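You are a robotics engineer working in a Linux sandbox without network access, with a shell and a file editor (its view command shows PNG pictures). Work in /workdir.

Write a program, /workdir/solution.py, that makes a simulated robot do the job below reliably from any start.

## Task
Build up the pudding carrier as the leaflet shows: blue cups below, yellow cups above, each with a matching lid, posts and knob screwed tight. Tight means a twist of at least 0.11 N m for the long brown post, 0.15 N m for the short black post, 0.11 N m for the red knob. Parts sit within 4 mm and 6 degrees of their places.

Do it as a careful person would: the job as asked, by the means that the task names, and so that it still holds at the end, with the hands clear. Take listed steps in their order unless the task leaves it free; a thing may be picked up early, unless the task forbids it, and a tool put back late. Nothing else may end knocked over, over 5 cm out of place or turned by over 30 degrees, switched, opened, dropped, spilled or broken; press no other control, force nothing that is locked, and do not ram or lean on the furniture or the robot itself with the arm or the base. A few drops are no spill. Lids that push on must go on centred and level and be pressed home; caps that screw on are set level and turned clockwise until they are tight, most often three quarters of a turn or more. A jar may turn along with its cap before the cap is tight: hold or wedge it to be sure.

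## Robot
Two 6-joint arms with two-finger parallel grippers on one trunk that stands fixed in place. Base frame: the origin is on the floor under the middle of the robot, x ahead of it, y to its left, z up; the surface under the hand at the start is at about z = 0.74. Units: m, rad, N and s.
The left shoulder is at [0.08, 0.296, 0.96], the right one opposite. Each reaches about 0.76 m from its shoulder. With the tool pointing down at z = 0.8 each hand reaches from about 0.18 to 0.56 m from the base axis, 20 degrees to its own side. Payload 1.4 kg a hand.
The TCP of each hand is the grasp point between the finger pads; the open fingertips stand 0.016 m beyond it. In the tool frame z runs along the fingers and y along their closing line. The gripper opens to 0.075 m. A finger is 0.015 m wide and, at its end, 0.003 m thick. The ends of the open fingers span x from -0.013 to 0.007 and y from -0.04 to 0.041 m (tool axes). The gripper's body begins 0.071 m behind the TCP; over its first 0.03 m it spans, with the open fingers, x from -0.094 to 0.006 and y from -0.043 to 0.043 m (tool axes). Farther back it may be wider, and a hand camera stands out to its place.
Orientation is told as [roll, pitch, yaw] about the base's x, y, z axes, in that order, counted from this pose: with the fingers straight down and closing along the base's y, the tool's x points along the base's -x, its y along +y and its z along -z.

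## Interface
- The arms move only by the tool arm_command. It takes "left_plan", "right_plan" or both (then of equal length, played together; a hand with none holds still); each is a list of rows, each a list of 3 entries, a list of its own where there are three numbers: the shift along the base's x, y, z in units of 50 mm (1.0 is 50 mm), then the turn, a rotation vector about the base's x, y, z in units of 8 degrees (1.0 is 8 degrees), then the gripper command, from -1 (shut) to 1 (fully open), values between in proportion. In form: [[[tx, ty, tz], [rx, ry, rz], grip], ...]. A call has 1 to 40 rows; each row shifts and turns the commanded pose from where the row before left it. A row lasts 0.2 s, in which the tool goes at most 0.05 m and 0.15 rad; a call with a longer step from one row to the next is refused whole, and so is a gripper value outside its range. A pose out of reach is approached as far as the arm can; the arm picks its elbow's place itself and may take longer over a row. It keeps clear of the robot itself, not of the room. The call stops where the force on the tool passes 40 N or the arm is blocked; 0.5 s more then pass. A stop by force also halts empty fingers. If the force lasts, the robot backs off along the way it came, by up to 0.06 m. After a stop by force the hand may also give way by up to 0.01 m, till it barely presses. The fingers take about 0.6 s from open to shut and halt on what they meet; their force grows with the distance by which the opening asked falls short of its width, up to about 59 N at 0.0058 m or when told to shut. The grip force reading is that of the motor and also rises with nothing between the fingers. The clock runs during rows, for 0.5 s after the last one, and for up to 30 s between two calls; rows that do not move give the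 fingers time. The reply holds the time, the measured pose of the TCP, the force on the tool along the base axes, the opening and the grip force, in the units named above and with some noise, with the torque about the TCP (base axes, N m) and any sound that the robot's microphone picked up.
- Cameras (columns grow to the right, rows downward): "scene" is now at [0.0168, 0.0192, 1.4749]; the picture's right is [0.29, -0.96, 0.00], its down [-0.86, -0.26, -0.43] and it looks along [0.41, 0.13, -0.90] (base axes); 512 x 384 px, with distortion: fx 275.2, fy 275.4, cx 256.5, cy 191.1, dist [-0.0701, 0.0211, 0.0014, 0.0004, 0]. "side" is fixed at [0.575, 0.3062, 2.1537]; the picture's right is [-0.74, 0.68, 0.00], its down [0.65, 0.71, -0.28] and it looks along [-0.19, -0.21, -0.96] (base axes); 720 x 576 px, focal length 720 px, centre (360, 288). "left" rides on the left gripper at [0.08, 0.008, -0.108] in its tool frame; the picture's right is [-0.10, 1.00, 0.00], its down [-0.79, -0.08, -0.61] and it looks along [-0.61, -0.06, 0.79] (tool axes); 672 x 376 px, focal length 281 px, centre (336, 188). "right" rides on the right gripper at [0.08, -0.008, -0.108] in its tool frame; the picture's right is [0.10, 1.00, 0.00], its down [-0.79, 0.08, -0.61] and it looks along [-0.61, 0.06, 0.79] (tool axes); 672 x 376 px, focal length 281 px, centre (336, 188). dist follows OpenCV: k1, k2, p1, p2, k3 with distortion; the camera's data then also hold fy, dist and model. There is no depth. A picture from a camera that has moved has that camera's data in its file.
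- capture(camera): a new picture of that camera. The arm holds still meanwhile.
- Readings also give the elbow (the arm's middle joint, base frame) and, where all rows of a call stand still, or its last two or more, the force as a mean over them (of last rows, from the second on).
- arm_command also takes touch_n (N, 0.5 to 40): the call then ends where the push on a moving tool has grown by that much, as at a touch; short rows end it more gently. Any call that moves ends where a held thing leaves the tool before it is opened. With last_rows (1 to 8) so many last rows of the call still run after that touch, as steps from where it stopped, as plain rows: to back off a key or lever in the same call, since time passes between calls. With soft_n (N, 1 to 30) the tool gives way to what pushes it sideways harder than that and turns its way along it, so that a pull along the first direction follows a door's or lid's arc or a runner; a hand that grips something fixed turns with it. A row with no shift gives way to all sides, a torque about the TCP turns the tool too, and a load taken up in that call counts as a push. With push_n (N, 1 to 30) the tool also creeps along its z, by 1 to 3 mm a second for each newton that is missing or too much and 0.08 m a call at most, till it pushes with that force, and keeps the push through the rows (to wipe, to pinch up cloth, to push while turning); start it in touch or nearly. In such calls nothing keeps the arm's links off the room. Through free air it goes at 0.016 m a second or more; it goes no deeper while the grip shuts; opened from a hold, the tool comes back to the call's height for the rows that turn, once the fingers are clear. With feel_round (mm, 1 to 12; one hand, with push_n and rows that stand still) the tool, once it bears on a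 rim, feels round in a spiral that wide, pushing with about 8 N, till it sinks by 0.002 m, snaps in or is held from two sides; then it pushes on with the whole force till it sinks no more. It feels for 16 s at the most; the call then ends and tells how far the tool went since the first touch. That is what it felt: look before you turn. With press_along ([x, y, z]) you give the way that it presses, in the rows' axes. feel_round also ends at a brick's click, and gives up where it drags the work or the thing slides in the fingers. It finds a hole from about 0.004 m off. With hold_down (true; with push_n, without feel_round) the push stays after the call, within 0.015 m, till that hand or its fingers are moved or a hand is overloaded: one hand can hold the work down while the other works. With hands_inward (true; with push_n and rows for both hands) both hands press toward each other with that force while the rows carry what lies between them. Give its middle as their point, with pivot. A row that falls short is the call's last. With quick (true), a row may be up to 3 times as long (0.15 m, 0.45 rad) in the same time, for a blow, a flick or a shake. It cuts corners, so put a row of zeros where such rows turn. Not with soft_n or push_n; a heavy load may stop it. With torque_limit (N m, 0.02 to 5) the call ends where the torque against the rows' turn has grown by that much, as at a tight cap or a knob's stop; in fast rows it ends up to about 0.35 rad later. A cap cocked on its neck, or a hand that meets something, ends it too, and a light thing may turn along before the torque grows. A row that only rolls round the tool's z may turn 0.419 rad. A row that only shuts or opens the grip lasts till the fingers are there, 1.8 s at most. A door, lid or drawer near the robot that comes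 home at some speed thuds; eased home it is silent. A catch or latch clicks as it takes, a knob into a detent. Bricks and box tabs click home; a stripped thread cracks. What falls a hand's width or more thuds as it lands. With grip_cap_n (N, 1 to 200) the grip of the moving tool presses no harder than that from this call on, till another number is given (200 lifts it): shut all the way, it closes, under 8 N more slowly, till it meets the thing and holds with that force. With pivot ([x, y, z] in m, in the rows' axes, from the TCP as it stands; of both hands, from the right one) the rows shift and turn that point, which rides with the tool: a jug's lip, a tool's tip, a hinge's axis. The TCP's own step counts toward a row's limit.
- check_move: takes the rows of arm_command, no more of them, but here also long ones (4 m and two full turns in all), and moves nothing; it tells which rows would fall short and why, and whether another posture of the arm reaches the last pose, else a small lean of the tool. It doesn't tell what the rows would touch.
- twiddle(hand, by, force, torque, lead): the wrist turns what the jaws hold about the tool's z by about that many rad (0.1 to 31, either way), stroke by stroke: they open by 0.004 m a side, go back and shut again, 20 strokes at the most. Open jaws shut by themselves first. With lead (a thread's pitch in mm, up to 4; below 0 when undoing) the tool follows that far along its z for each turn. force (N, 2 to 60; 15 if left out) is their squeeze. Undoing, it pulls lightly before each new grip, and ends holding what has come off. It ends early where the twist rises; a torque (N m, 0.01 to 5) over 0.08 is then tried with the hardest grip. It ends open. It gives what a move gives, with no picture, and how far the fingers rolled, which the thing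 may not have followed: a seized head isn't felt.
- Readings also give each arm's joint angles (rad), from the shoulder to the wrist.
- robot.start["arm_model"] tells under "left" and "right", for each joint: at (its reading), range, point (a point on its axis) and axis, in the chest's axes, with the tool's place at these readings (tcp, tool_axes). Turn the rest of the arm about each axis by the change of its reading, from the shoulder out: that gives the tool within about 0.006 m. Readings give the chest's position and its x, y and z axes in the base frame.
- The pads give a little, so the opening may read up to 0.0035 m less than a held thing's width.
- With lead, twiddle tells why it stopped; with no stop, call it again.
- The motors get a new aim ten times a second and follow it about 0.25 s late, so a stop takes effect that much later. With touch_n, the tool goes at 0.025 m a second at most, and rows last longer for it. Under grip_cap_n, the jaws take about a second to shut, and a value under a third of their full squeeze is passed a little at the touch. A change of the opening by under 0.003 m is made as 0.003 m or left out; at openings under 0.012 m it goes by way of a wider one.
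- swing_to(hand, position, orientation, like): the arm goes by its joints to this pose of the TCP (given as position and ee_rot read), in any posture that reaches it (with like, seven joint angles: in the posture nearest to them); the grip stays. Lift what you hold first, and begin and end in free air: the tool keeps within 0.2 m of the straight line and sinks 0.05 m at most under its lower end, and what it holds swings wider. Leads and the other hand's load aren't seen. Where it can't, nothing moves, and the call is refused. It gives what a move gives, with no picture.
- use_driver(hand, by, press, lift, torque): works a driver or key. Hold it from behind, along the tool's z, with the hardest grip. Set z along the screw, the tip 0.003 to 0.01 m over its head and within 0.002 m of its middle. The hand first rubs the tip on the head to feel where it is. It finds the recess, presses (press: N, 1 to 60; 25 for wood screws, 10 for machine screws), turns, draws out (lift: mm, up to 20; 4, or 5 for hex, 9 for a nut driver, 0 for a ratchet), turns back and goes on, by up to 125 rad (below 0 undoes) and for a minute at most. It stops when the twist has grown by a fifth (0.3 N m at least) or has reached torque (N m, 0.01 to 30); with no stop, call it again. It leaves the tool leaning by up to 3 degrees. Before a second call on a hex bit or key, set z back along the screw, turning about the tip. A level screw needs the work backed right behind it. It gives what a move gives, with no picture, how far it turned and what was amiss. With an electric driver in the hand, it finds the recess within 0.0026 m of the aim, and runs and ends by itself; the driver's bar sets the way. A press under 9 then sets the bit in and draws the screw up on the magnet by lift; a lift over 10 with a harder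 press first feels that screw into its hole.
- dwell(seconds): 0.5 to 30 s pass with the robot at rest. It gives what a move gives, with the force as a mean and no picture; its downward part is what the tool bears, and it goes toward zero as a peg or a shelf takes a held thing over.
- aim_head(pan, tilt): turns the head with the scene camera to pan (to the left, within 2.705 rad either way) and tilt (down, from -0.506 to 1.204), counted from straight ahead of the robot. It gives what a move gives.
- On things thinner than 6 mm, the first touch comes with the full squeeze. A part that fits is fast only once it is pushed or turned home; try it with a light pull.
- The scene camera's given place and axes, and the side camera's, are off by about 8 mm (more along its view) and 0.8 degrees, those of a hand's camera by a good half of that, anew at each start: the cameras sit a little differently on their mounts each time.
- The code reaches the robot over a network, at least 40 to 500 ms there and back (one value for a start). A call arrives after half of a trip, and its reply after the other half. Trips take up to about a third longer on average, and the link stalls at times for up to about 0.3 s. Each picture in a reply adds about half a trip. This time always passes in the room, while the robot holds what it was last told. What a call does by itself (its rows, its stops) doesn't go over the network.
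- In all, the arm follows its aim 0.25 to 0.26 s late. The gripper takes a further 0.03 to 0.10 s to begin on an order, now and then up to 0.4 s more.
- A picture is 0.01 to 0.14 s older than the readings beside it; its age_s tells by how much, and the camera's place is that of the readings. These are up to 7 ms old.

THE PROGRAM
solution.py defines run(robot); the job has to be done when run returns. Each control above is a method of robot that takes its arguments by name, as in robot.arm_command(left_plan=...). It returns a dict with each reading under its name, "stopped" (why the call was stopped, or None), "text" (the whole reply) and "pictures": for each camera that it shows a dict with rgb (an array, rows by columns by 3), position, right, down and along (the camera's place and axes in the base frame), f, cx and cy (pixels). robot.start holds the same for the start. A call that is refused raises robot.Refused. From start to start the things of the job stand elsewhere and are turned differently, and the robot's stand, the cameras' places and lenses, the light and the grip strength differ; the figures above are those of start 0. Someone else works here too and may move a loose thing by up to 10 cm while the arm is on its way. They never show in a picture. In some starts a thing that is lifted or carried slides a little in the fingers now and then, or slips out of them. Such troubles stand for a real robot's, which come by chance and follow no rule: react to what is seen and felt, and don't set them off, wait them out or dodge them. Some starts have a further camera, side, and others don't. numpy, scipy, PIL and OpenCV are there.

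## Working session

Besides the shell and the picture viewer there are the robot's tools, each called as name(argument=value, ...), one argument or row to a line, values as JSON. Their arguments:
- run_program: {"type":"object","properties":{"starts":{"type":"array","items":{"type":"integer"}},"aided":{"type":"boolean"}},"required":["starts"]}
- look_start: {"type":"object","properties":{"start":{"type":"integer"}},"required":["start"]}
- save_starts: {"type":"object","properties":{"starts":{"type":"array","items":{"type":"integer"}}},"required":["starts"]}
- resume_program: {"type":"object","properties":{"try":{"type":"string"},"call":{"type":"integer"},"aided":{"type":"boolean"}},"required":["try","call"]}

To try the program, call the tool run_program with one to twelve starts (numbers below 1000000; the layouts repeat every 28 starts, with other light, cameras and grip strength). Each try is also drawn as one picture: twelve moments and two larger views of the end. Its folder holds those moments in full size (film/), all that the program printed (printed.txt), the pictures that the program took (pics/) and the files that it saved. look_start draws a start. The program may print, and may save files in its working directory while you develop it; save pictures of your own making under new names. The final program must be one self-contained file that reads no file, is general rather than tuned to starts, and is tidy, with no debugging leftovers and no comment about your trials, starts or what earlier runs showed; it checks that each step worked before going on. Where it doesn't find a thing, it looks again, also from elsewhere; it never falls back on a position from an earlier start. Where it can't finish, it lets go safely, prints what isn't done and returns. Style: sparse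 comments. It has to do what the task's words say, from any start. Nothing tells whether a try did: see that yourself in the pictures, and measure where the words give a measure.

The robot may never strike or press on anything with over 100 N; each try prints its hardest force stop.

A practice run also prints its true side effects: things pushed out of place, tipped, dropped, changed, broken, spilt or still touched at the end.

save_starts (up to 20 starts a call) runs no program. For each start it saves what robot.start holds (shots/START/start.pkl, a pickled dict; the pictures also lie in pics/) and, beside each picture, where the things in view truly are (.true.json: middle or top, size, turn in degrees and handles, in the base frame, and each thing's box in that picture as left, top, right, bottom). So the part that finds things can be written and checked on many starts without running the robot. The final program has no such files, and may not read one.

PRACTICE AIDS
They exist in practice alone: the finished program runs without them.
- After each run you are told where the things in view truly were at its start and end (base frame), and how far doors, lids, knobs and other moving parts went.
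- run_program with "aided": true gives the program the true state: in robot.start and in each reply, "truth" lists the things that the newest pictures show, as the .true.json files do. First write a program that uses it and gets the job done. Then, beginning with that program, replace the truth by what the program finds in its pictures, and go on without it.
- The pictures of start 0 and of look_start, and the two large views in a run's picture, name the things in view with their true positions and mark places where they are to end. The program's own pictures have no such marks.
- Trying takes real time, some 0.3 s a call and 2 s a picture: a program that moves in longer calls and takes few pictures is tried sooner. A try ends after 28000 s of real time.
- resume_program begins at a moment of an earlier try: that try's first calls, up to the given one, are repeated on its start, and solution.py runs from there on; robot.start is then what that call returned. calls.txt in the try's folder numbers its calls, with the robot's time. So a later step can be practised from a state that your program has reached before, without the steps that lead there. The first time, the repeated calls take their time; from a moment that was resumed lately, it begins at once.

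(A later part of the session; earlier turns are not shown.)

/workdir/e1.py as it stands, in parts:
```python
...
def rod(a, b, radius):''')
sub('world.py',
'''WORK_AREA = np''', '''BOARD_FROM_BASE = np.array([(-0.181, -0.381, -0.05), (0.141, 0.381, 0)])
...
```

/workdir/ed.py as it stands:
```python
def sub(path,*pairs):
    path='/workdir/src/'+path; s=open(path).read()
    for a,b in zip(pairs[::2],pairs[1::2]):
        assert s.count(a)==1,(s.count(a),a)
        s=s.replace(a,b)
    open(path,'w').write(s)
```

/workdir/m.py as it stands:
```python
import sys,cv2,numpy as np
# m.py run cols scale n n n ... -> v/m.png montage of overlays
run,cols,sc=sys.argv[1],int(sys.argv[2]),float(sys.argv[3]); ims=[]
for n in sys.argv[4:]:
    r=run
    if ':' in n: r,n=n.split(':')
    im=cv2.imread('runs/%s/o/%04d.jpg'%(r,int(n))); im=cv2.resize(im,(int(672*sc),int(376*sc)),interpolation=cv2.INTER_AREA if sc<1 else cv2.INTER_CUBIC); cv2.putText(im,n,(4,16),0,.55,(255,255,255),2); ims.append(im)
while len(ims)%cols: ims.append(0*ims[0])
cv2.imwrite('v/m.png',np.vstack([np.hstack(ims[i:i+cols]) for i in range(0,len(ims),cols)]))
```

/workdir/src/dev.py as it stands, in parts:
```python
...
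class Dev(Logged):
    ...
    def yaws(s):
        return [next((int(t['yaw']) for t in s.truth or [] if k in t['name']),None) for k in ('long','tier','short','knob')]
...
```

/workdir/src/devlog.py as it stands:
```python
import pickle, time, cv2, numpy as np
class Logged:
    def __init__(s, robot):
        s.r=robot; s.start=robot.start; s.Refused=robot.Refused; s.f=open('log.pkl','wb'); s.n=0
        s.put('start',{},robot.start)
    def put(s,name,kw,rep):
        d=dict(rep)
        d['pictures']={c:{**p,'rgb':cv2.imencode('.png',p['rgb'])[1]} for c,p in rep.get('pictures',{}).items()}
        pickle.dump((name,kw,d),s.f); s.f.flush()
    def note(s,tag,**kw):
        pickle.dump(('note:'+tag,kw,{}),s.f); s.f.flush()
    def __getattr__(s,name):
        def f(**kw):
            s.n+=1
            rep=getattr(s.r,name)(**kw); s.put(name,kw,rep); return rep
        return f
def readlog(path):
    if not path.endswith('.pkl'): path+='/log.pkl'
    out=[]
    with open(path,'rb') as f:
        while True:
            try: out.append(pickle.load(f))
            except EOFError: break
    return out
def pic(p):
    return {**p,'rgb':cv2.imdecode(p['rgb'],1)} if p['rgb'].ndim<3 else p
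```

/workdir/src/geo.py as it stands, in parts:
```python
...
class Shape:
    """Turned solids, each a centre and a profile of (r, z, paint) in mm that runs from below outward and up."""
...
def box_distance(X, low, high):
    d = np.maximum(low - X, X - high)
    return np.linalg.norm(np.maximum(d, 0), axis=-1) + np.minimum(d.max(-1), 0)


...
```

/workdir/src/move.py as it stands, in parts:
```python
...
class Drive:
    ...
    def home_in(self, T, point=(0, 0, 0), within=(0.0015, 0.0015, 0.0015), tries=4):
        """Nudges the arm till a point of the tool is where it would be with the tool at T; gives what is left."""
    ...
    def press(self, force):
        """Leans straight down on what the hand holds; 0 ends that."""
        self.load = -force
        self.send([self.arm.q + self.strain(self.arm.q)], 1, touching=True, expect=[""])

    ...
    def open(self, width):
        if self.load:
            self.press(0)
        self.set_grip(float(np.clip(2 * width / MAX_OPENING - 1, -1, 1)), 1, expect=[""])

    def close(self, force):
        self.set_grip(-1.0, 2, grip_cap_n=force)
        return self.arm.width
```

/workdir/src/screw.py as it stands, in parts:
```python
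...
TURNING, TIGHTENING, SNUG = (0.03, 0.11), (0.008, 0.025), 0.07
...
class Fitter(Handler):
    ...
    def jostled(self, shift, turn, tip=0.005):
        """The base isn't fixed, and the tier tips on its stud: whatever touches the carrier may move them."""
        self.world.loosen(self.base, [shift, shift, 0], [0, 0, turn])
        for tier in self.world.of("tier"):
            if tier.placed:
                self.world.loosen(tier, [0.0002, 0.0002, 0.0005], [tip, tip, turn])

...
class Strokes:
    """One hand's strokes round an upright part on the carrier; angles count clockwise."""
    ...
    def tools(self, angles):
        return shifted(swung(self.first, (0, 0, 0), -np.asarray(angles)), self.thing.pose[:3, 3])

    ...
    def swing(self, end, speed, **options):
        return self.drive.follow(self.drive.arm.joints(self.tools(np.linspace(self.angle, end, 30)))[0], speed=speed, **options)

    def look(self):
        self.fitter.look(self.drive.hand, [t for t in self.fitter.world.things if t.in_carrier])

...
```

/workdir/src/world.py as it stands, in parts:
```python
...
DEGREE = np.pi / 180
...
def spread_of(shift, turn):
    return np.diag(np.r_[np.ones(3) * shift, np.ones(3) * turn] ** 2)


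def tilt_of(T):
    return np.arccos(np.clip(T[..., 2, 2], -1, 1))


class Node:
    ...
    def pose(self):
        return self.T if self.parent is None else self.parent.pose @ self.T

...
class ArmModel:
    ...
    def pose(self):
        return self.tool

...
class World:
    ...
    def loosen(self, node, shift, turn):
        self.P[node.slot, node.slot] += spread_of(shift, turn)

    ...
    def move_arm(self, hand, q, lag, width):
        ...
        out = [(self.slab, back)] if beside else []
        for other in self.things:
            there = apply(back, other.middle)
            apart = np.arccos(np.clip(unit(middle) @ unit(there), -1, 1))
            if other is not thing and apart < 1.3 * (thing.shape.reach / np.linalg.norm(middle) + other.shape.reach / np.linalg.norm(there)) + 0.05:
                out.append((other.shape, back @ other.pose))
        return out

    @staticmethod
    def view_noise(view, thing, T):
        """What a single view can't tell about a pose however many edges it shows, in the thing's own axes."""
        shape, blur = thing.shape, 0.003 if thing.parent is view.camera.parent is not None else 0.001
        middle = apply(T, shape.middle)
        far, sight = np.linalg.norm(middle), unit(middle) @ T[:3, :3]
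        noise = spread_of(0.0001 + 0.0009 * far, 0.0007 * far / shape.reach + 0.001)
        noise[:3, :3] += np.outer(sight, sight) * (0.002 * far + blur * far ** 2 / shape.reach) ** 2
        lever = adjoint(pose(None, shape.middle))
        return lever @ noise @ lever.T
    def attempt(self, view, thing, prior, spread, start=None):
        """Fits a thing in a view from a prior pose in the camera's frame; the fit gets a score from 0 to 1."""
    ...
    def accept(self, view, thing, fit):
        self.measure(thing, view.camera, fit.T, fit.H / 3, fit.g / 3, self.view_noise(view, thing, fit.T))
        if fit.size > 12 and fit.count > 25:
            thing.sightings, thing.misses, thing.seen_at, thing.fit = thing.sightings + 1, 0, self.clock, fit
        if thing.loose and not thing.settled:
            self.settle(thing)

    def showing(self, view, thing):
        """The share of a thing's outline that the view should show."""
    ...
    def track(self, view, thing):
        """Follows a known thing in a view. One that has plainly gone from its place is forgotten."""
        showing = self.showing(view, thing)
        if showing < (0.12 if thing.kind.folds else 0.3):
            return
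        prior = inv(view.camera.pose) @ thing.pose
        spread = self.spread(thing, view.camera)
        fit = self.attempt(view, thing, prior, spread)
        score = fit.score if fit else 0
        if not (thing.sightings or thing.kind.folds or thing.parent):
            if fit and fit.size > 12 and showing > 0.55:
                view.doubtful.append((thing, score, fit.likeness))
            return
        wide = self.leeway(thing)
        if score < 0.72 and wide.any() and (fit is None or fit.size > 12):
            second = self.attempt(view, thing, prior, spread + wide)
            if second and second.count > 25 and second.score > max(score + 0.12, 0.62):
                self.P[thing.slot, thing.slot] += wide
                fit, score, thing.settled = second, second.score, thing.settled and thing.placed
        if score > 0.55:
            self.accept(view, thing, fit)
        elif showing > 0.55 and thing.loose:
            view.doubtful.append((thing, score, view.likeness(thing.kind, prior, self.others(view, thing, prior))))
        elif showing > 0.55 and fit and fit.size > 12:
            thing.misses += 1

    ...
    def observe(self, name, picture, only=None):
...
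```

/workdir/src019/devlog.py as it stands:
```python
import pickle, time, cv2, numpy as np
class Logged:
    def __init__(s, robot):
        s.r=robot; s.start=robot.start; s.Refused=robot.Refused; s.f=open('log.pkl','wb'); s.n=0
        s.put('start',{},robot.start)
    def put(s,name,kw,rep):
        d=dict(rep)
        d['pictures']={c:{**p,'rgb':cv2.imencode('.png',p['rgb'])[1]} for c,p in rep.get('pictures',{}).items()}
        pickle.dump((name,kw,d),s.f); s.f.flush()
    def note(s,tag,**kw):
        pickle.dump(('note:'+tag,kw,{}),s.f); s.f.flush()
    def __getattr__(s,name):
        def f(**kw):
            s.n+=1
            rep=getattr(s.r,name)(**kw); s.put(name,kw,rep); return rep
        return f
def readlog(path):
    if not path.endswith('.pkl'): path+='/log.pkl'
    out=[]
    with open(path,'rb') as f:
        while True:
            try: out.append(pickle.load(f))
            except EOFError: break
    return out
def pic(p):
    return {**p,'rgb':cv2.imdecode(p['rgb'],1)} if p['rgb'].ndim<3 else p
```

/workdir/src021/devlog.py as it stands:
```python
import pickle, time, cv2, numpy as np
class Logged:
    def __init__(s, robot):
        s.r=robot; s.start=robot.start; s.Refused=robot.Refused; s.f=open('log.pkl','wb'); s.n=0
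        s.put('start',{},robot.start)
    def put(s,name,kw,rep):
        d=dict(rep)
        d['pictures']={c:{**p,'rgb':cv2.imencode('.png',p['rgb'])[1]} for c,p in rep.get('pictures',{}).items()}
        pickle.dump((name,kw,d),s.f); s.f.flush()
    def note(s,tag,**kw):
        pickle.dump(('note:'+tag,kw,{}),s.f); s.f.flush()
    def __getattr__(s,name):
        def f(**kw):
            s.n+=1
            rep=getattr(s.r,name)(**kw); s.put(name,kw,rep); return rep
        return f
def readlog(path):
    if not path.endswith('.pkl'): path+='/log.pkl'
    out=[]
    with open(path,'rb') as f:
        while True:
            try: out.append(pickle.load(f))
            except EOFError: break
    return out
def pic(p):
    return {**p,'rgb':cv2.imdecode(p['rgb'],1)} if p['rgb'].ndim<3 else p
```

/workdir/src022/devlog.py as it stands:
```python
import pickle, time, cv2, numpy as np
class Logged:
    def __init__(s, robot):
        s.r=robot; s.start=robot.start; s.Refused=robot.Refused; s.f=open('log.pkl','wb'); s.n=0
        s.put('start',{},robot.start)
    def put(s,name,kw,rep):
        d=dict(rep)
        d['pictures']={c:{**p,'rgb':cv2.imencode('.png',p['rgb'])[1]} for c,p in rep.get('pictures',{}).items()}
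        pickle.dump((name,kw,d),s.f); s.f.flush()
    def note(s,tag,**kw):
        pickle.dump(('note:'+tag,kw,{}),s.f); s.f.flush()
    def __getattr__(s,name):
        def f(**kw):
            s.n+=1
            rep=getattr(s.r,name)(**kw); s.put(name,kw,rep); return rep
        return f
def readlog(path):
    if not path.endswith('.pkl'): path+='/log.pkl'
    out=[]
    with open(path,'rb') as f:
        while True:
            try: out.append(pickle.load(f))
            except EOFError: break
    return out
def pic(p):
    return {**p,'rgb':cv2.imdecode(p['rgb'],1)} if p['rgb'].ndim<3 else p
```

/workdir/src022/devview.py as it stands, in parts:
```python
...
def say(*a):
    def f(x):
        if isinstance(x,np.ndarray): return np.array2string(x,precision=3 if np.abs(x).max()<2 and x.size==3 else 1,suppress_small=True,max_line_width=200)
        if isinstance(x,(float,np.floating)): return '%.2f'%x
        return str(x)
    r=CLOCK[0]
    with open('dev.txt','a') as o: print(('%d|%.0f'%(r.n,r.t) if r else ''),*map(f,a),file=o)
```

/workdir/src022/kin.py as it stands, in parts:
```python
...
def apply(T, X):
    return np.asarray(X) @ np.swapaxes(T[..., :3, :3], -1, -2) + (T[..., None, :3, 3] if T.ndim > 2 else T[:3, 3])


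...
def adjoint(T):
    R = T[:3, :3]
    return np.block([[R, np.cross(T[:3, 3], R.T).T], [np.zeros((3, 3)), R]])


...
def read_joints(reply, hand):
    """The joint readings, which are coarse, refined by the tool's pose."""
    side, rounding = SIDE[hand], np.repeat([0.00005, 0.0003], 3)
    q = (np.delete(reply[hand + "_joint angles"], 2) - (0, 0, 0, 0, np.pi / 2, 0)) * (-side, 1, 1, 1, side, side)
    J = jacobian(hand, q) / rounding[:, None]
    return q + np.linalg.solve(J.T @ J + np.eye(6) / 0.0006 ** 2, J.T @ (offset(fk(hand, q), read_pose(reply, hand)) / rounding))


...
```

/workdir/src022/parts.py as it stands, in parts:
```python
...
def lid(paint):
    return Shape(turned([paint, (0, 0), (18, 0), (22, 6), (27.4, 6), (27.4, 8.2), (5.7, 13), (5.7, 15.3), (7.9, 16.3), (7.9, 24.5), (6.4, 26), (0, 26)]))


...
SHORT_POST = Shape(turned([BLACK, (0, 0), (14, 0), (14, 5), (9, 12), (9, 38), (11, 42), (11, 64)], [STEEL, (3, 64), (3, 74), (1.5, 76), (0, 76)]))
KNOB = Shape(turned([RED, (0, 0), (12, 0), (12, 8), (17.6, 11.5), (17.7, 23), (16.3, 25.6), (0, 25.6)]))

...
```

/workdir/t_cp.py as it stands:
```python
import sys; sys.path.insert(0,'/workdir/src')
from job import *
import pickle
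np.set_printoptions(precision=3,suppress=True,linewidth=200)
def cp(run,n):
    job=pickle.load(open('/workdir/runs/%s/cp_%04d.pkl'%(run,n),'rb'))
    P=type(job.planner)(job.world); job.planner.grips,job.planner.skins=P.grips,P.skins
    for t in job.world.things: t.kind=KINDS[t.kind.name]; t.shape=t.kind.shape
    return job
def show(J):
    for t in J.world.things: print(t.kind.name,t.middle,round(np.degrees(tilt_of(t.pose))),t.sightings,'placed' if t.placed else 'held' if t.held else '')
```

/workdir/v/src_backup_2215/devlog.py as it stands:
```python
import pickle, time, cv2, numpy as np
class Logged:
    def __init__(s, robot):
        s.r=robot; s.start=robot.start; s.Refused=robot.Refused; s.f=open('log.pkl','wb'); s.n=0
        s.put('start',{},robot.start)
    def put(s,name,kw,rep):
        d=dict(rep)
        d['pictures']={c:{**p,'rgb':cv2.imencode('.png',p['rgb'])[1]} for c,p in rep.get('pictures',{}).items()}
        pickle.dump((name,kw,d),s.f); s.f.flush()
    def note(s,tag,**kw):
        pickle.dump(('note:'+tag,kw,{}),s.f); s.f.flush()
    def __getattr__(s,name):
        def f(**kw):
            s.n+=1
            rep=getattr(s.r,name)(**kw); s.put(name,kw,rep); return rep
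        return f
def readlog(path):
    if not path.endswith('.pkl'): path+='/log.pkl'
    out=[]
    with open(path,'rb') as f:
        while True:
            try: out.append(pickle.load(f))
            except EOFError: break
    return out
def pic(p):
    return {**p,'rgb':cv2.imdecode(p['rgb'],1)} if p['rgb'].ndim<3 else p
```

View /workdir/v/m.png

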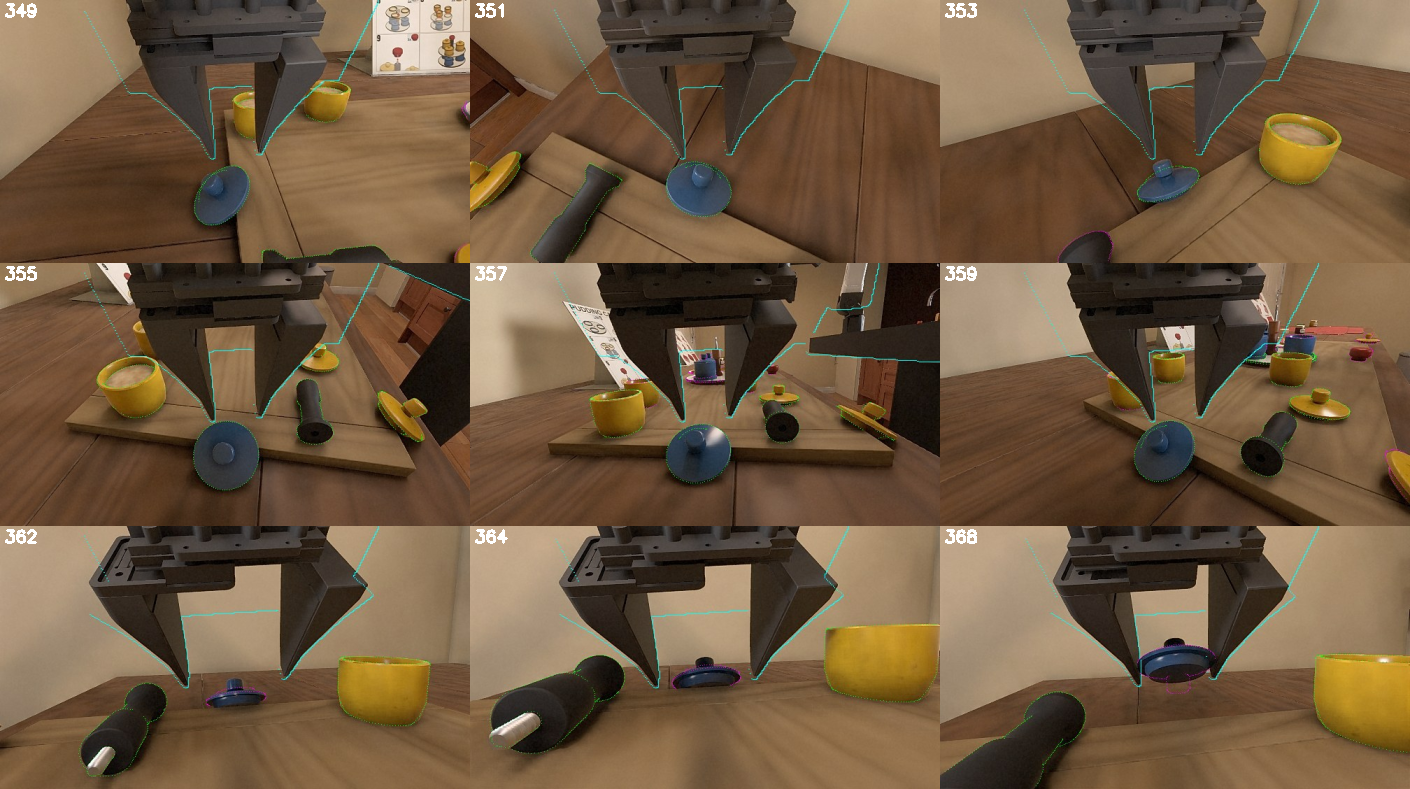

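```bash
cd /workdir && cat > t_fl.py <<'EOF'
from t_cp import *
from devlog import *
run,n0,n1=sys.argv[1],int(sys.argv[2]),int(sys.argv[3])
J=cp(run,n0); W=J.world
L=[x for x in readlog('runs/'+run) if not x[0].startswith('note')]
FLIP=pose(rot(0,np.pi),(0,0,.0142))
for n in range(n0+1,n1+1):
    name,kw,r=L[n]
    for h in SIDE:
        if h+'_position' in r: W.move_arm(h,read_joints(r,h),np.zeros(6),r[h+'_grip_width'])
    if name=='capture':
        c=kw['camera']; view=W.observe(c,pic(r['pictures'][c]))
        for t in W.things:
            if 'lid' in t.kind.name and t.loose and W.showing(view,t)>.3:
                T=inv(view.camera.pose)@t.pose; out=[]
                for F in (np.eye(4),FLIP):
                    f=W.attempt(view,t,T@F,spread_of(.002,.05),T@F)
                    X=apply(t.pose@F,J.planner.skins[t.kind.name]); pen=min(box_distance(X,*W.board).min(),(X[:,2]-TABLE).min())
                    out.append('sh %.2f cnt %3.0f hit %3.0f lk %.2f sc %.2f pen %4.1f'%(f.share,f.count,f.share*f.count,f.likeness,f.score,pen*1000) if f else 'None')
                if f and f.size>12: print(n,t.kind.name[0],t.middle,'t%3.0f'%np.degrees(tilt_of(t.pose)),'size %.0f'%f.size,' | '.join(out))
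EOF
python t_fl.py 023_start2 347 364; grep -n "blue lid" runs/023_start2/dev.txt | head -3; python - <<'EOF'
import sys; sys.path.insert(0,'/workdir')
from t_cp import *
import glob,os
for f in sorted(glob.glob('/workdir/runs/023_start2/cp_*'))[:3]:
    J=cp('023_start2',int(f[-8:-4])); print(f[-8:],[(t.middle,round(np.degrees(tilt_of(t.pose))),t.sightings) for t in J.world.of('blue lid')])
EOF
```

```text
349 b [0.493 0.386 0.75 ] t150 size 44 sh 0.75 cnt  91 hit  68 lk 0.89 sc 0.80 pen -4.5 | sh 0.91 cnt  88 hit  80 lk 0.88 sc 0.90 pen -0.1
351 y [0.329 0.321 0.762] t 34 size 31 sh 0.67 cnt  65 hit  44 lk 0.84 sc 0.73 pen -0.6 | sh 0.31 cnt  61 hit  19 lk 0.63 sc 0.42 pen -8.9
351 b [0.493 0.386 0.75 ] t151 size 46 sh 0.85 cnt  95 hit  81 lk 0.98 sc 0.90 pen -4.2 | sh 0.91 cnt 100 hit  92 lk 0.98 sc 0.94 pen  0.2
353 b [0.493 0.387 0.75 ] t151 size 44 sh 0.45 cnt  71 hit  32 lk 0.84 sc 0.59 pen -4.0 | sh 0.74 cnt  87 hit  65 lk 0.92 sc 0.80 pen  0.4
355 y [0.329 0.322 0.762] t 34 size 30 sh 0.73 cnt  73 hit  54 lk 0.84 sc 0.77 pen -0.7 | sh 0.46 cnt  80 hit  37 lk 0.65 sc 0.53 pen -8.9
355 y [0.401 0.235 0.767] t  0 size 27 sh 0.87 cnt  33 hit  28 lk 0.82 sc 0.85 pen  0.0 | sh 0.77 cnt  34 hit  26 lk 0.78 sc 0.77 pen -11.8
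355 b [0.493 0.387 0.751] t151 size 46 sh 0.88 cnt  94 hit  82 lk 0.75 sc 0.83 pen -3.9 | sh 0.89 cnt 110 hit  98 lk 0.75 sc 0.84 pen  0.5
357 y [0.329 0.322 0.762] t 34 size 29 sh 0.76 cnt  57 hit  43 lk 0.63 sc 0.71 pen -0.7 | sh 0.36 cnt  57 hit  20 lk 0.37 sc 0.36 pen -8.9
357 y [0.401 0.236 0.767] t  0 size 24 sh 0.50 cnt  33 hit  17 lk 0.76 sc 0.59 pen  0.0 | sh 0.44 cnt  33 hit  14 lk 0.68 sc 0.52 pen -11.8
357 b [0.493 0.387 0.751] t151 size 45 sh 0.79 cnt  94 hit  74 lk 0.89 sc 0.82 pen -3.6 | sh 0.81 cnt 101 hit  82 lk 0.90 sc 0.84 pen  0.8
359 y [0.401 0.236 0.767] t  0 size 28 sh 0.84 cnt  76 hit  64 lk 0.78 sc 0.82 pen -0.0 | sh 0.58 cnt  70 hit  41 lk 0.71 sc 0.63 pen -11.8
359 b [0.492 0.387 0.751] t151 size 45 sh 0.78 cnt  93 hit  73 lk 0.84 sc 0.80 pen -3.6 | sh 0.83 cnt 100 hit  83 lk 0.84 sc 0.83 pen  0.8
362 b [0.492 0.387 0.751] t151 size 41 sh 0.44 cnt  37 hit  16 lk 0.55 sc 0.48 pen -3.6 | sh 0.65 cnt  48 hit  31 lk 0.68 sc 0.66 pen  0.8
364 b [0.492 0.387 0.751] t151 size 47 sh 0.39 cnt  50 hit  19 lk 0.58 sc 0.45 pen -3.6 | sh 0.52 cnt  53 hit  27 lk 0.58 sc 0.54 pen  0.8
76:305|639 take blue lid right [0.352 0.127 0.767] cost 0.66 tilt 0.10 tool 29.93 [ 0.548 -0.049  0.803]
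83:326|674   set blue lid True 0.88 [ 2.  -0.1  0.8  0. ] [ 0.723  1.848 -0.132]
85:326|674 take blue lid left [ 0.368 -0.249  0.767] cost 0.78 tilt 0.51 tool 39.66 [0.547 0.045 0.803]
0034.pkl [(array([0.352, 0.126, 0.767]), 0, 6), (array([ 0.369, -0.25 ,  0.767]), 0, 4), (array([0.492, 0.383, 0.751]), 149, 2)]
0101.pkl [(array([0.352, 0.126, 0.767]), 0, 9), (array([0.492, 0.383, 0.75 ]), 149, 2), (array([ 0.369, -0.251,  0.767]), 0, 3)]
0231.pkl [(array([0.352, 0.126, 0.767]), 0, 9), (array([ 0.369, -0.251,  0.767]), 0, 3), (array([0.492, 0.383, 0.75 ]), 150, 2)]
```

```bash
cd /workdir && for d in runs/022_* runs/019_*; do echo $d $(grep -c "in hand True" $d/dev.txt) $(grep "in hand False" $d/dev.txt | cut -d'|' -f1 | tr '\n' ' '); done; for d in runs/022_*; do awk '/ take /{t=$3" "$4} /in hand True/{s[t]=s[t]" "$5} END{for(k in s){n=split(s[k],a," "); m=9; for(i=1;i<=n;i++) if(a[i]<m)m=a[i]; printf "%s %.2f; ", k, m}; print ""}' $d/dev.txt; done
```

```text
runs/022_start0 48 48 50 52 474
runs/022_start1 48 619 621 828 832
runs/022_start10 61
runs/022_start14 69
runs/022_start2 41 298
runs/022_start22 59 94 96 98
runs/022_start25 52 41 224
runs/022_start5 55 62 721 725
runs/019_start0 16 228 230
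runs/019_start12 45 43 256 258 373 375 377
runs/019_start15 39 123 130 144 164 166 168 184 186
runs/019_start18 35 189 237 239 261 355 357 373 375 377 397 399 671 673
runs/019_start20 47 228 230 232 390 392
runs/019_start25 36 68 87 89 435 437
runs/019_start6 47 207 246 248 268 270 395 399
runs/019_start9 45 43 45 197 245 385 387
yellow cup 0.69; tier right 0.65; blue lid 0.79; knob right 0.74; blue cup 0.57; short post 0.77; yellow lid 0.81; long post 0.74; 
yellow cup 0.58; tier right 0.69; blue lid 0.62; knob right 0.57; blue cup 0.64; short post 0.76; yellow lid 0.72; long post 0.69; 
yellow cup 0.68; tier right 0.75; blue lid 0.77; knob right 0.58; blue cup 0.57; short post 0.71; yellow lid 0.77; long post 0.57; 
yellow cup 0.69; tier right 0.68; blue lid 0.78; knob left 0.64; knob right 0.76; blue cup 0.61; short post 0.74; yellow lid 0.68; long post 0.60; 
yellow cup 0.67; tier right 0.66; blue lid 0.59; blue cup 0.67; short post 0.83; long post 0.71; 
yellow cup 0.67; tier right 0.72; blue lid 0.72; knob right 0.63; blue cup 0.61; short post 0.70; yellow lid 0.58; 
yellow cup 0.67; tier right 0.74; blue lid 0.80; knob right 0.83; blue cup 0.59; short post 0.76; yellow lid 0.81; long post 0.62; 
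yellow cup 0.64; tier right 0.65; blue lid 0.80; knob left 0.57; blue cup 0.65; short post 0.67; yellow lid 0.59; long post 0.68; 
```

```bash
cd /workdir && python m.py 022_start0 4 0.55 48 52 474 022_start1:619 022_start1:828 022_start2:298 022_start22:94 022_start22:98 022_start25:41 022_start25:224 022_start5:62 022_start5:725
```

```text
(no output)
```

View /workdir/v/m.png

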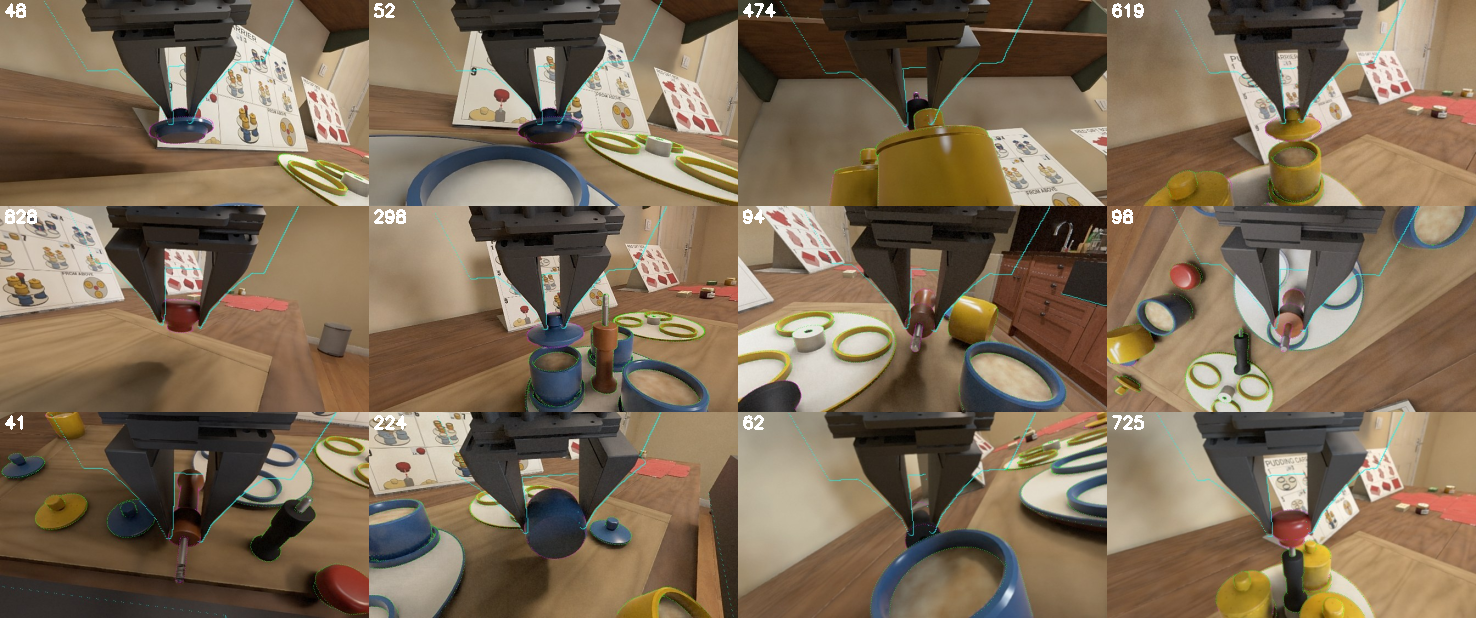

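```bash
cd /workdir && python - <<'EOF'
from ed import sub
sub('parts.py','''KNOB = Shape(''','''LID_FLIP = pose(rot(0, np.pi), (0, 0, 0.0142))
KNOB = Shape(''')
sub('world.py','''        if score > 0.55:
            self.accept(view, thing, fit)
''','''        if fit and fit.size > 12 and thing.loose and "lid" in thing.kind.name and tilt_of(thing.pose) > 10 * DEGREE:
            fit = self.try_flip(view, thing, fit)
            score = fit.score
        if score > 0.55:
            self.accept(view, thing, fit)
''','''    @staticmethod
    def leeway(thing):''','''    def try_flip(self, view, lid, fit):
        """A lid has much the same outline either way up; turns it over if that fits the view better."""
        flipped = self.attempt(view, lid, fit.T @ LID_FLIP, spread_of(0.002, 0.05), fit.T @ LID_FLIP)
        if not flipped or flipped.score < max(fit.score + 0.03, 0.6) or flipped.share * flipped.count < fit.share * fit.count:
            return fit
        F = np.eye(len(self.P))
        F[lid.slot, lid.slot] = adjoint(LID_FLIP)
        self.P, lid.T = F @ self.P @ F.T, lid.T @ LID_FLIP
        self.loosen(lid, 0.001, 0.03)
        return flipped

    @staticmethod
    def leeway(thing):''')
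EOF
python t_fl.py 023_start2 347 353
cat > src/devprobe.py <<'EOF'
from screw import *
def probe(self,twist,torque):
    d,R=self.drive,self.fitter.robot; h=d.hand; start=max(self.span/2-.45,.1); n=24 if 'short' in self.thing.kind.name else 16
    for grip in (0,1):
        self.swing(start-.1,BRISK); self.swing(start,TIGHTENING); self.look(); d.home_in(self.tools(start),within=(.0015,.0015,.002),tries=3)
        if grip:
            d.close(60)
            if twist.push: d.press(twist.push)
        for k in range(1,n+1):
            st=self.swing(start+k*2*DEGREE,TIGHTENING,touching=True,expect=[""],rests=3); r=d.reply
            say('  probe',self.thing.kind.name,grip,k*2,'%.1f'%((self.angle-start)/DEGREE),'T',np.array(r[h+'_torque'])*1000,'F',np.array(r[h+'_force']),'lag',(d.aim-d.arm.q)*1000,R.yaws(),st,r.get('heard'))
            if grip and (r[h+'_torque'][2]>.55 or st): break
    self.turned+=self.angle-start
    d.open(self.opening); self.fitter.jostled(.002,.1); self.look()
    return True
def install(): Strokes.tighten=probe
EOF
cat > stub.py <<'EOF'
import sys; sys.path.insert(0,'/workdir/src')
import job
from dev import *
PROBES=('024_start3','024_start6','024_start7')
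def run(robot):
    if os.getcwd().endswith(PROBES):
        import devprobe; devprobe.install()
    try: job.run(Dev(robot))
    except Exception: say(traceback.format_exc()); print(traceback.format_exc())
EOF
cp stub.py solution.py
```

```text
349 b [0.492 0.392 0.761] t 29 size 42 sh 0.92 cnt  89 hit  82 lk 0.88 sc 0.91 pen  0.1 | sh 0.75 cnt  91 hit  68 lk 0.89 sc 0.80 pen -4.2
351 y [0.328 0.321 0.762] t 34 size 31 sh 0.68 cnt  65 hit  44 lk 0.84 sc 0.74 pen -0.3 | sh 0.31 cnt  61 hit  19 lk 0.63 sc 0.42 pen -8.0
351 b [0.491 0.393 0.761] t 29 size 43 sh 0.91 cnt 100 hit  92 lk 0.98 sc 0.93 pen  0.6 | sh 0.85 cnt  95 hit  81 lk 0.98 sc 0.90 pen -3.7
353 b [0.491 0.393 0.761] t 29 size 43 sh 0.74 cnt  87 hit  64 lk 0.92 sc 0.80 pen  0.7 | sh 0.44 cnt  73 hit  32 lk 0.84 sc 0.58 pen -3.7
```

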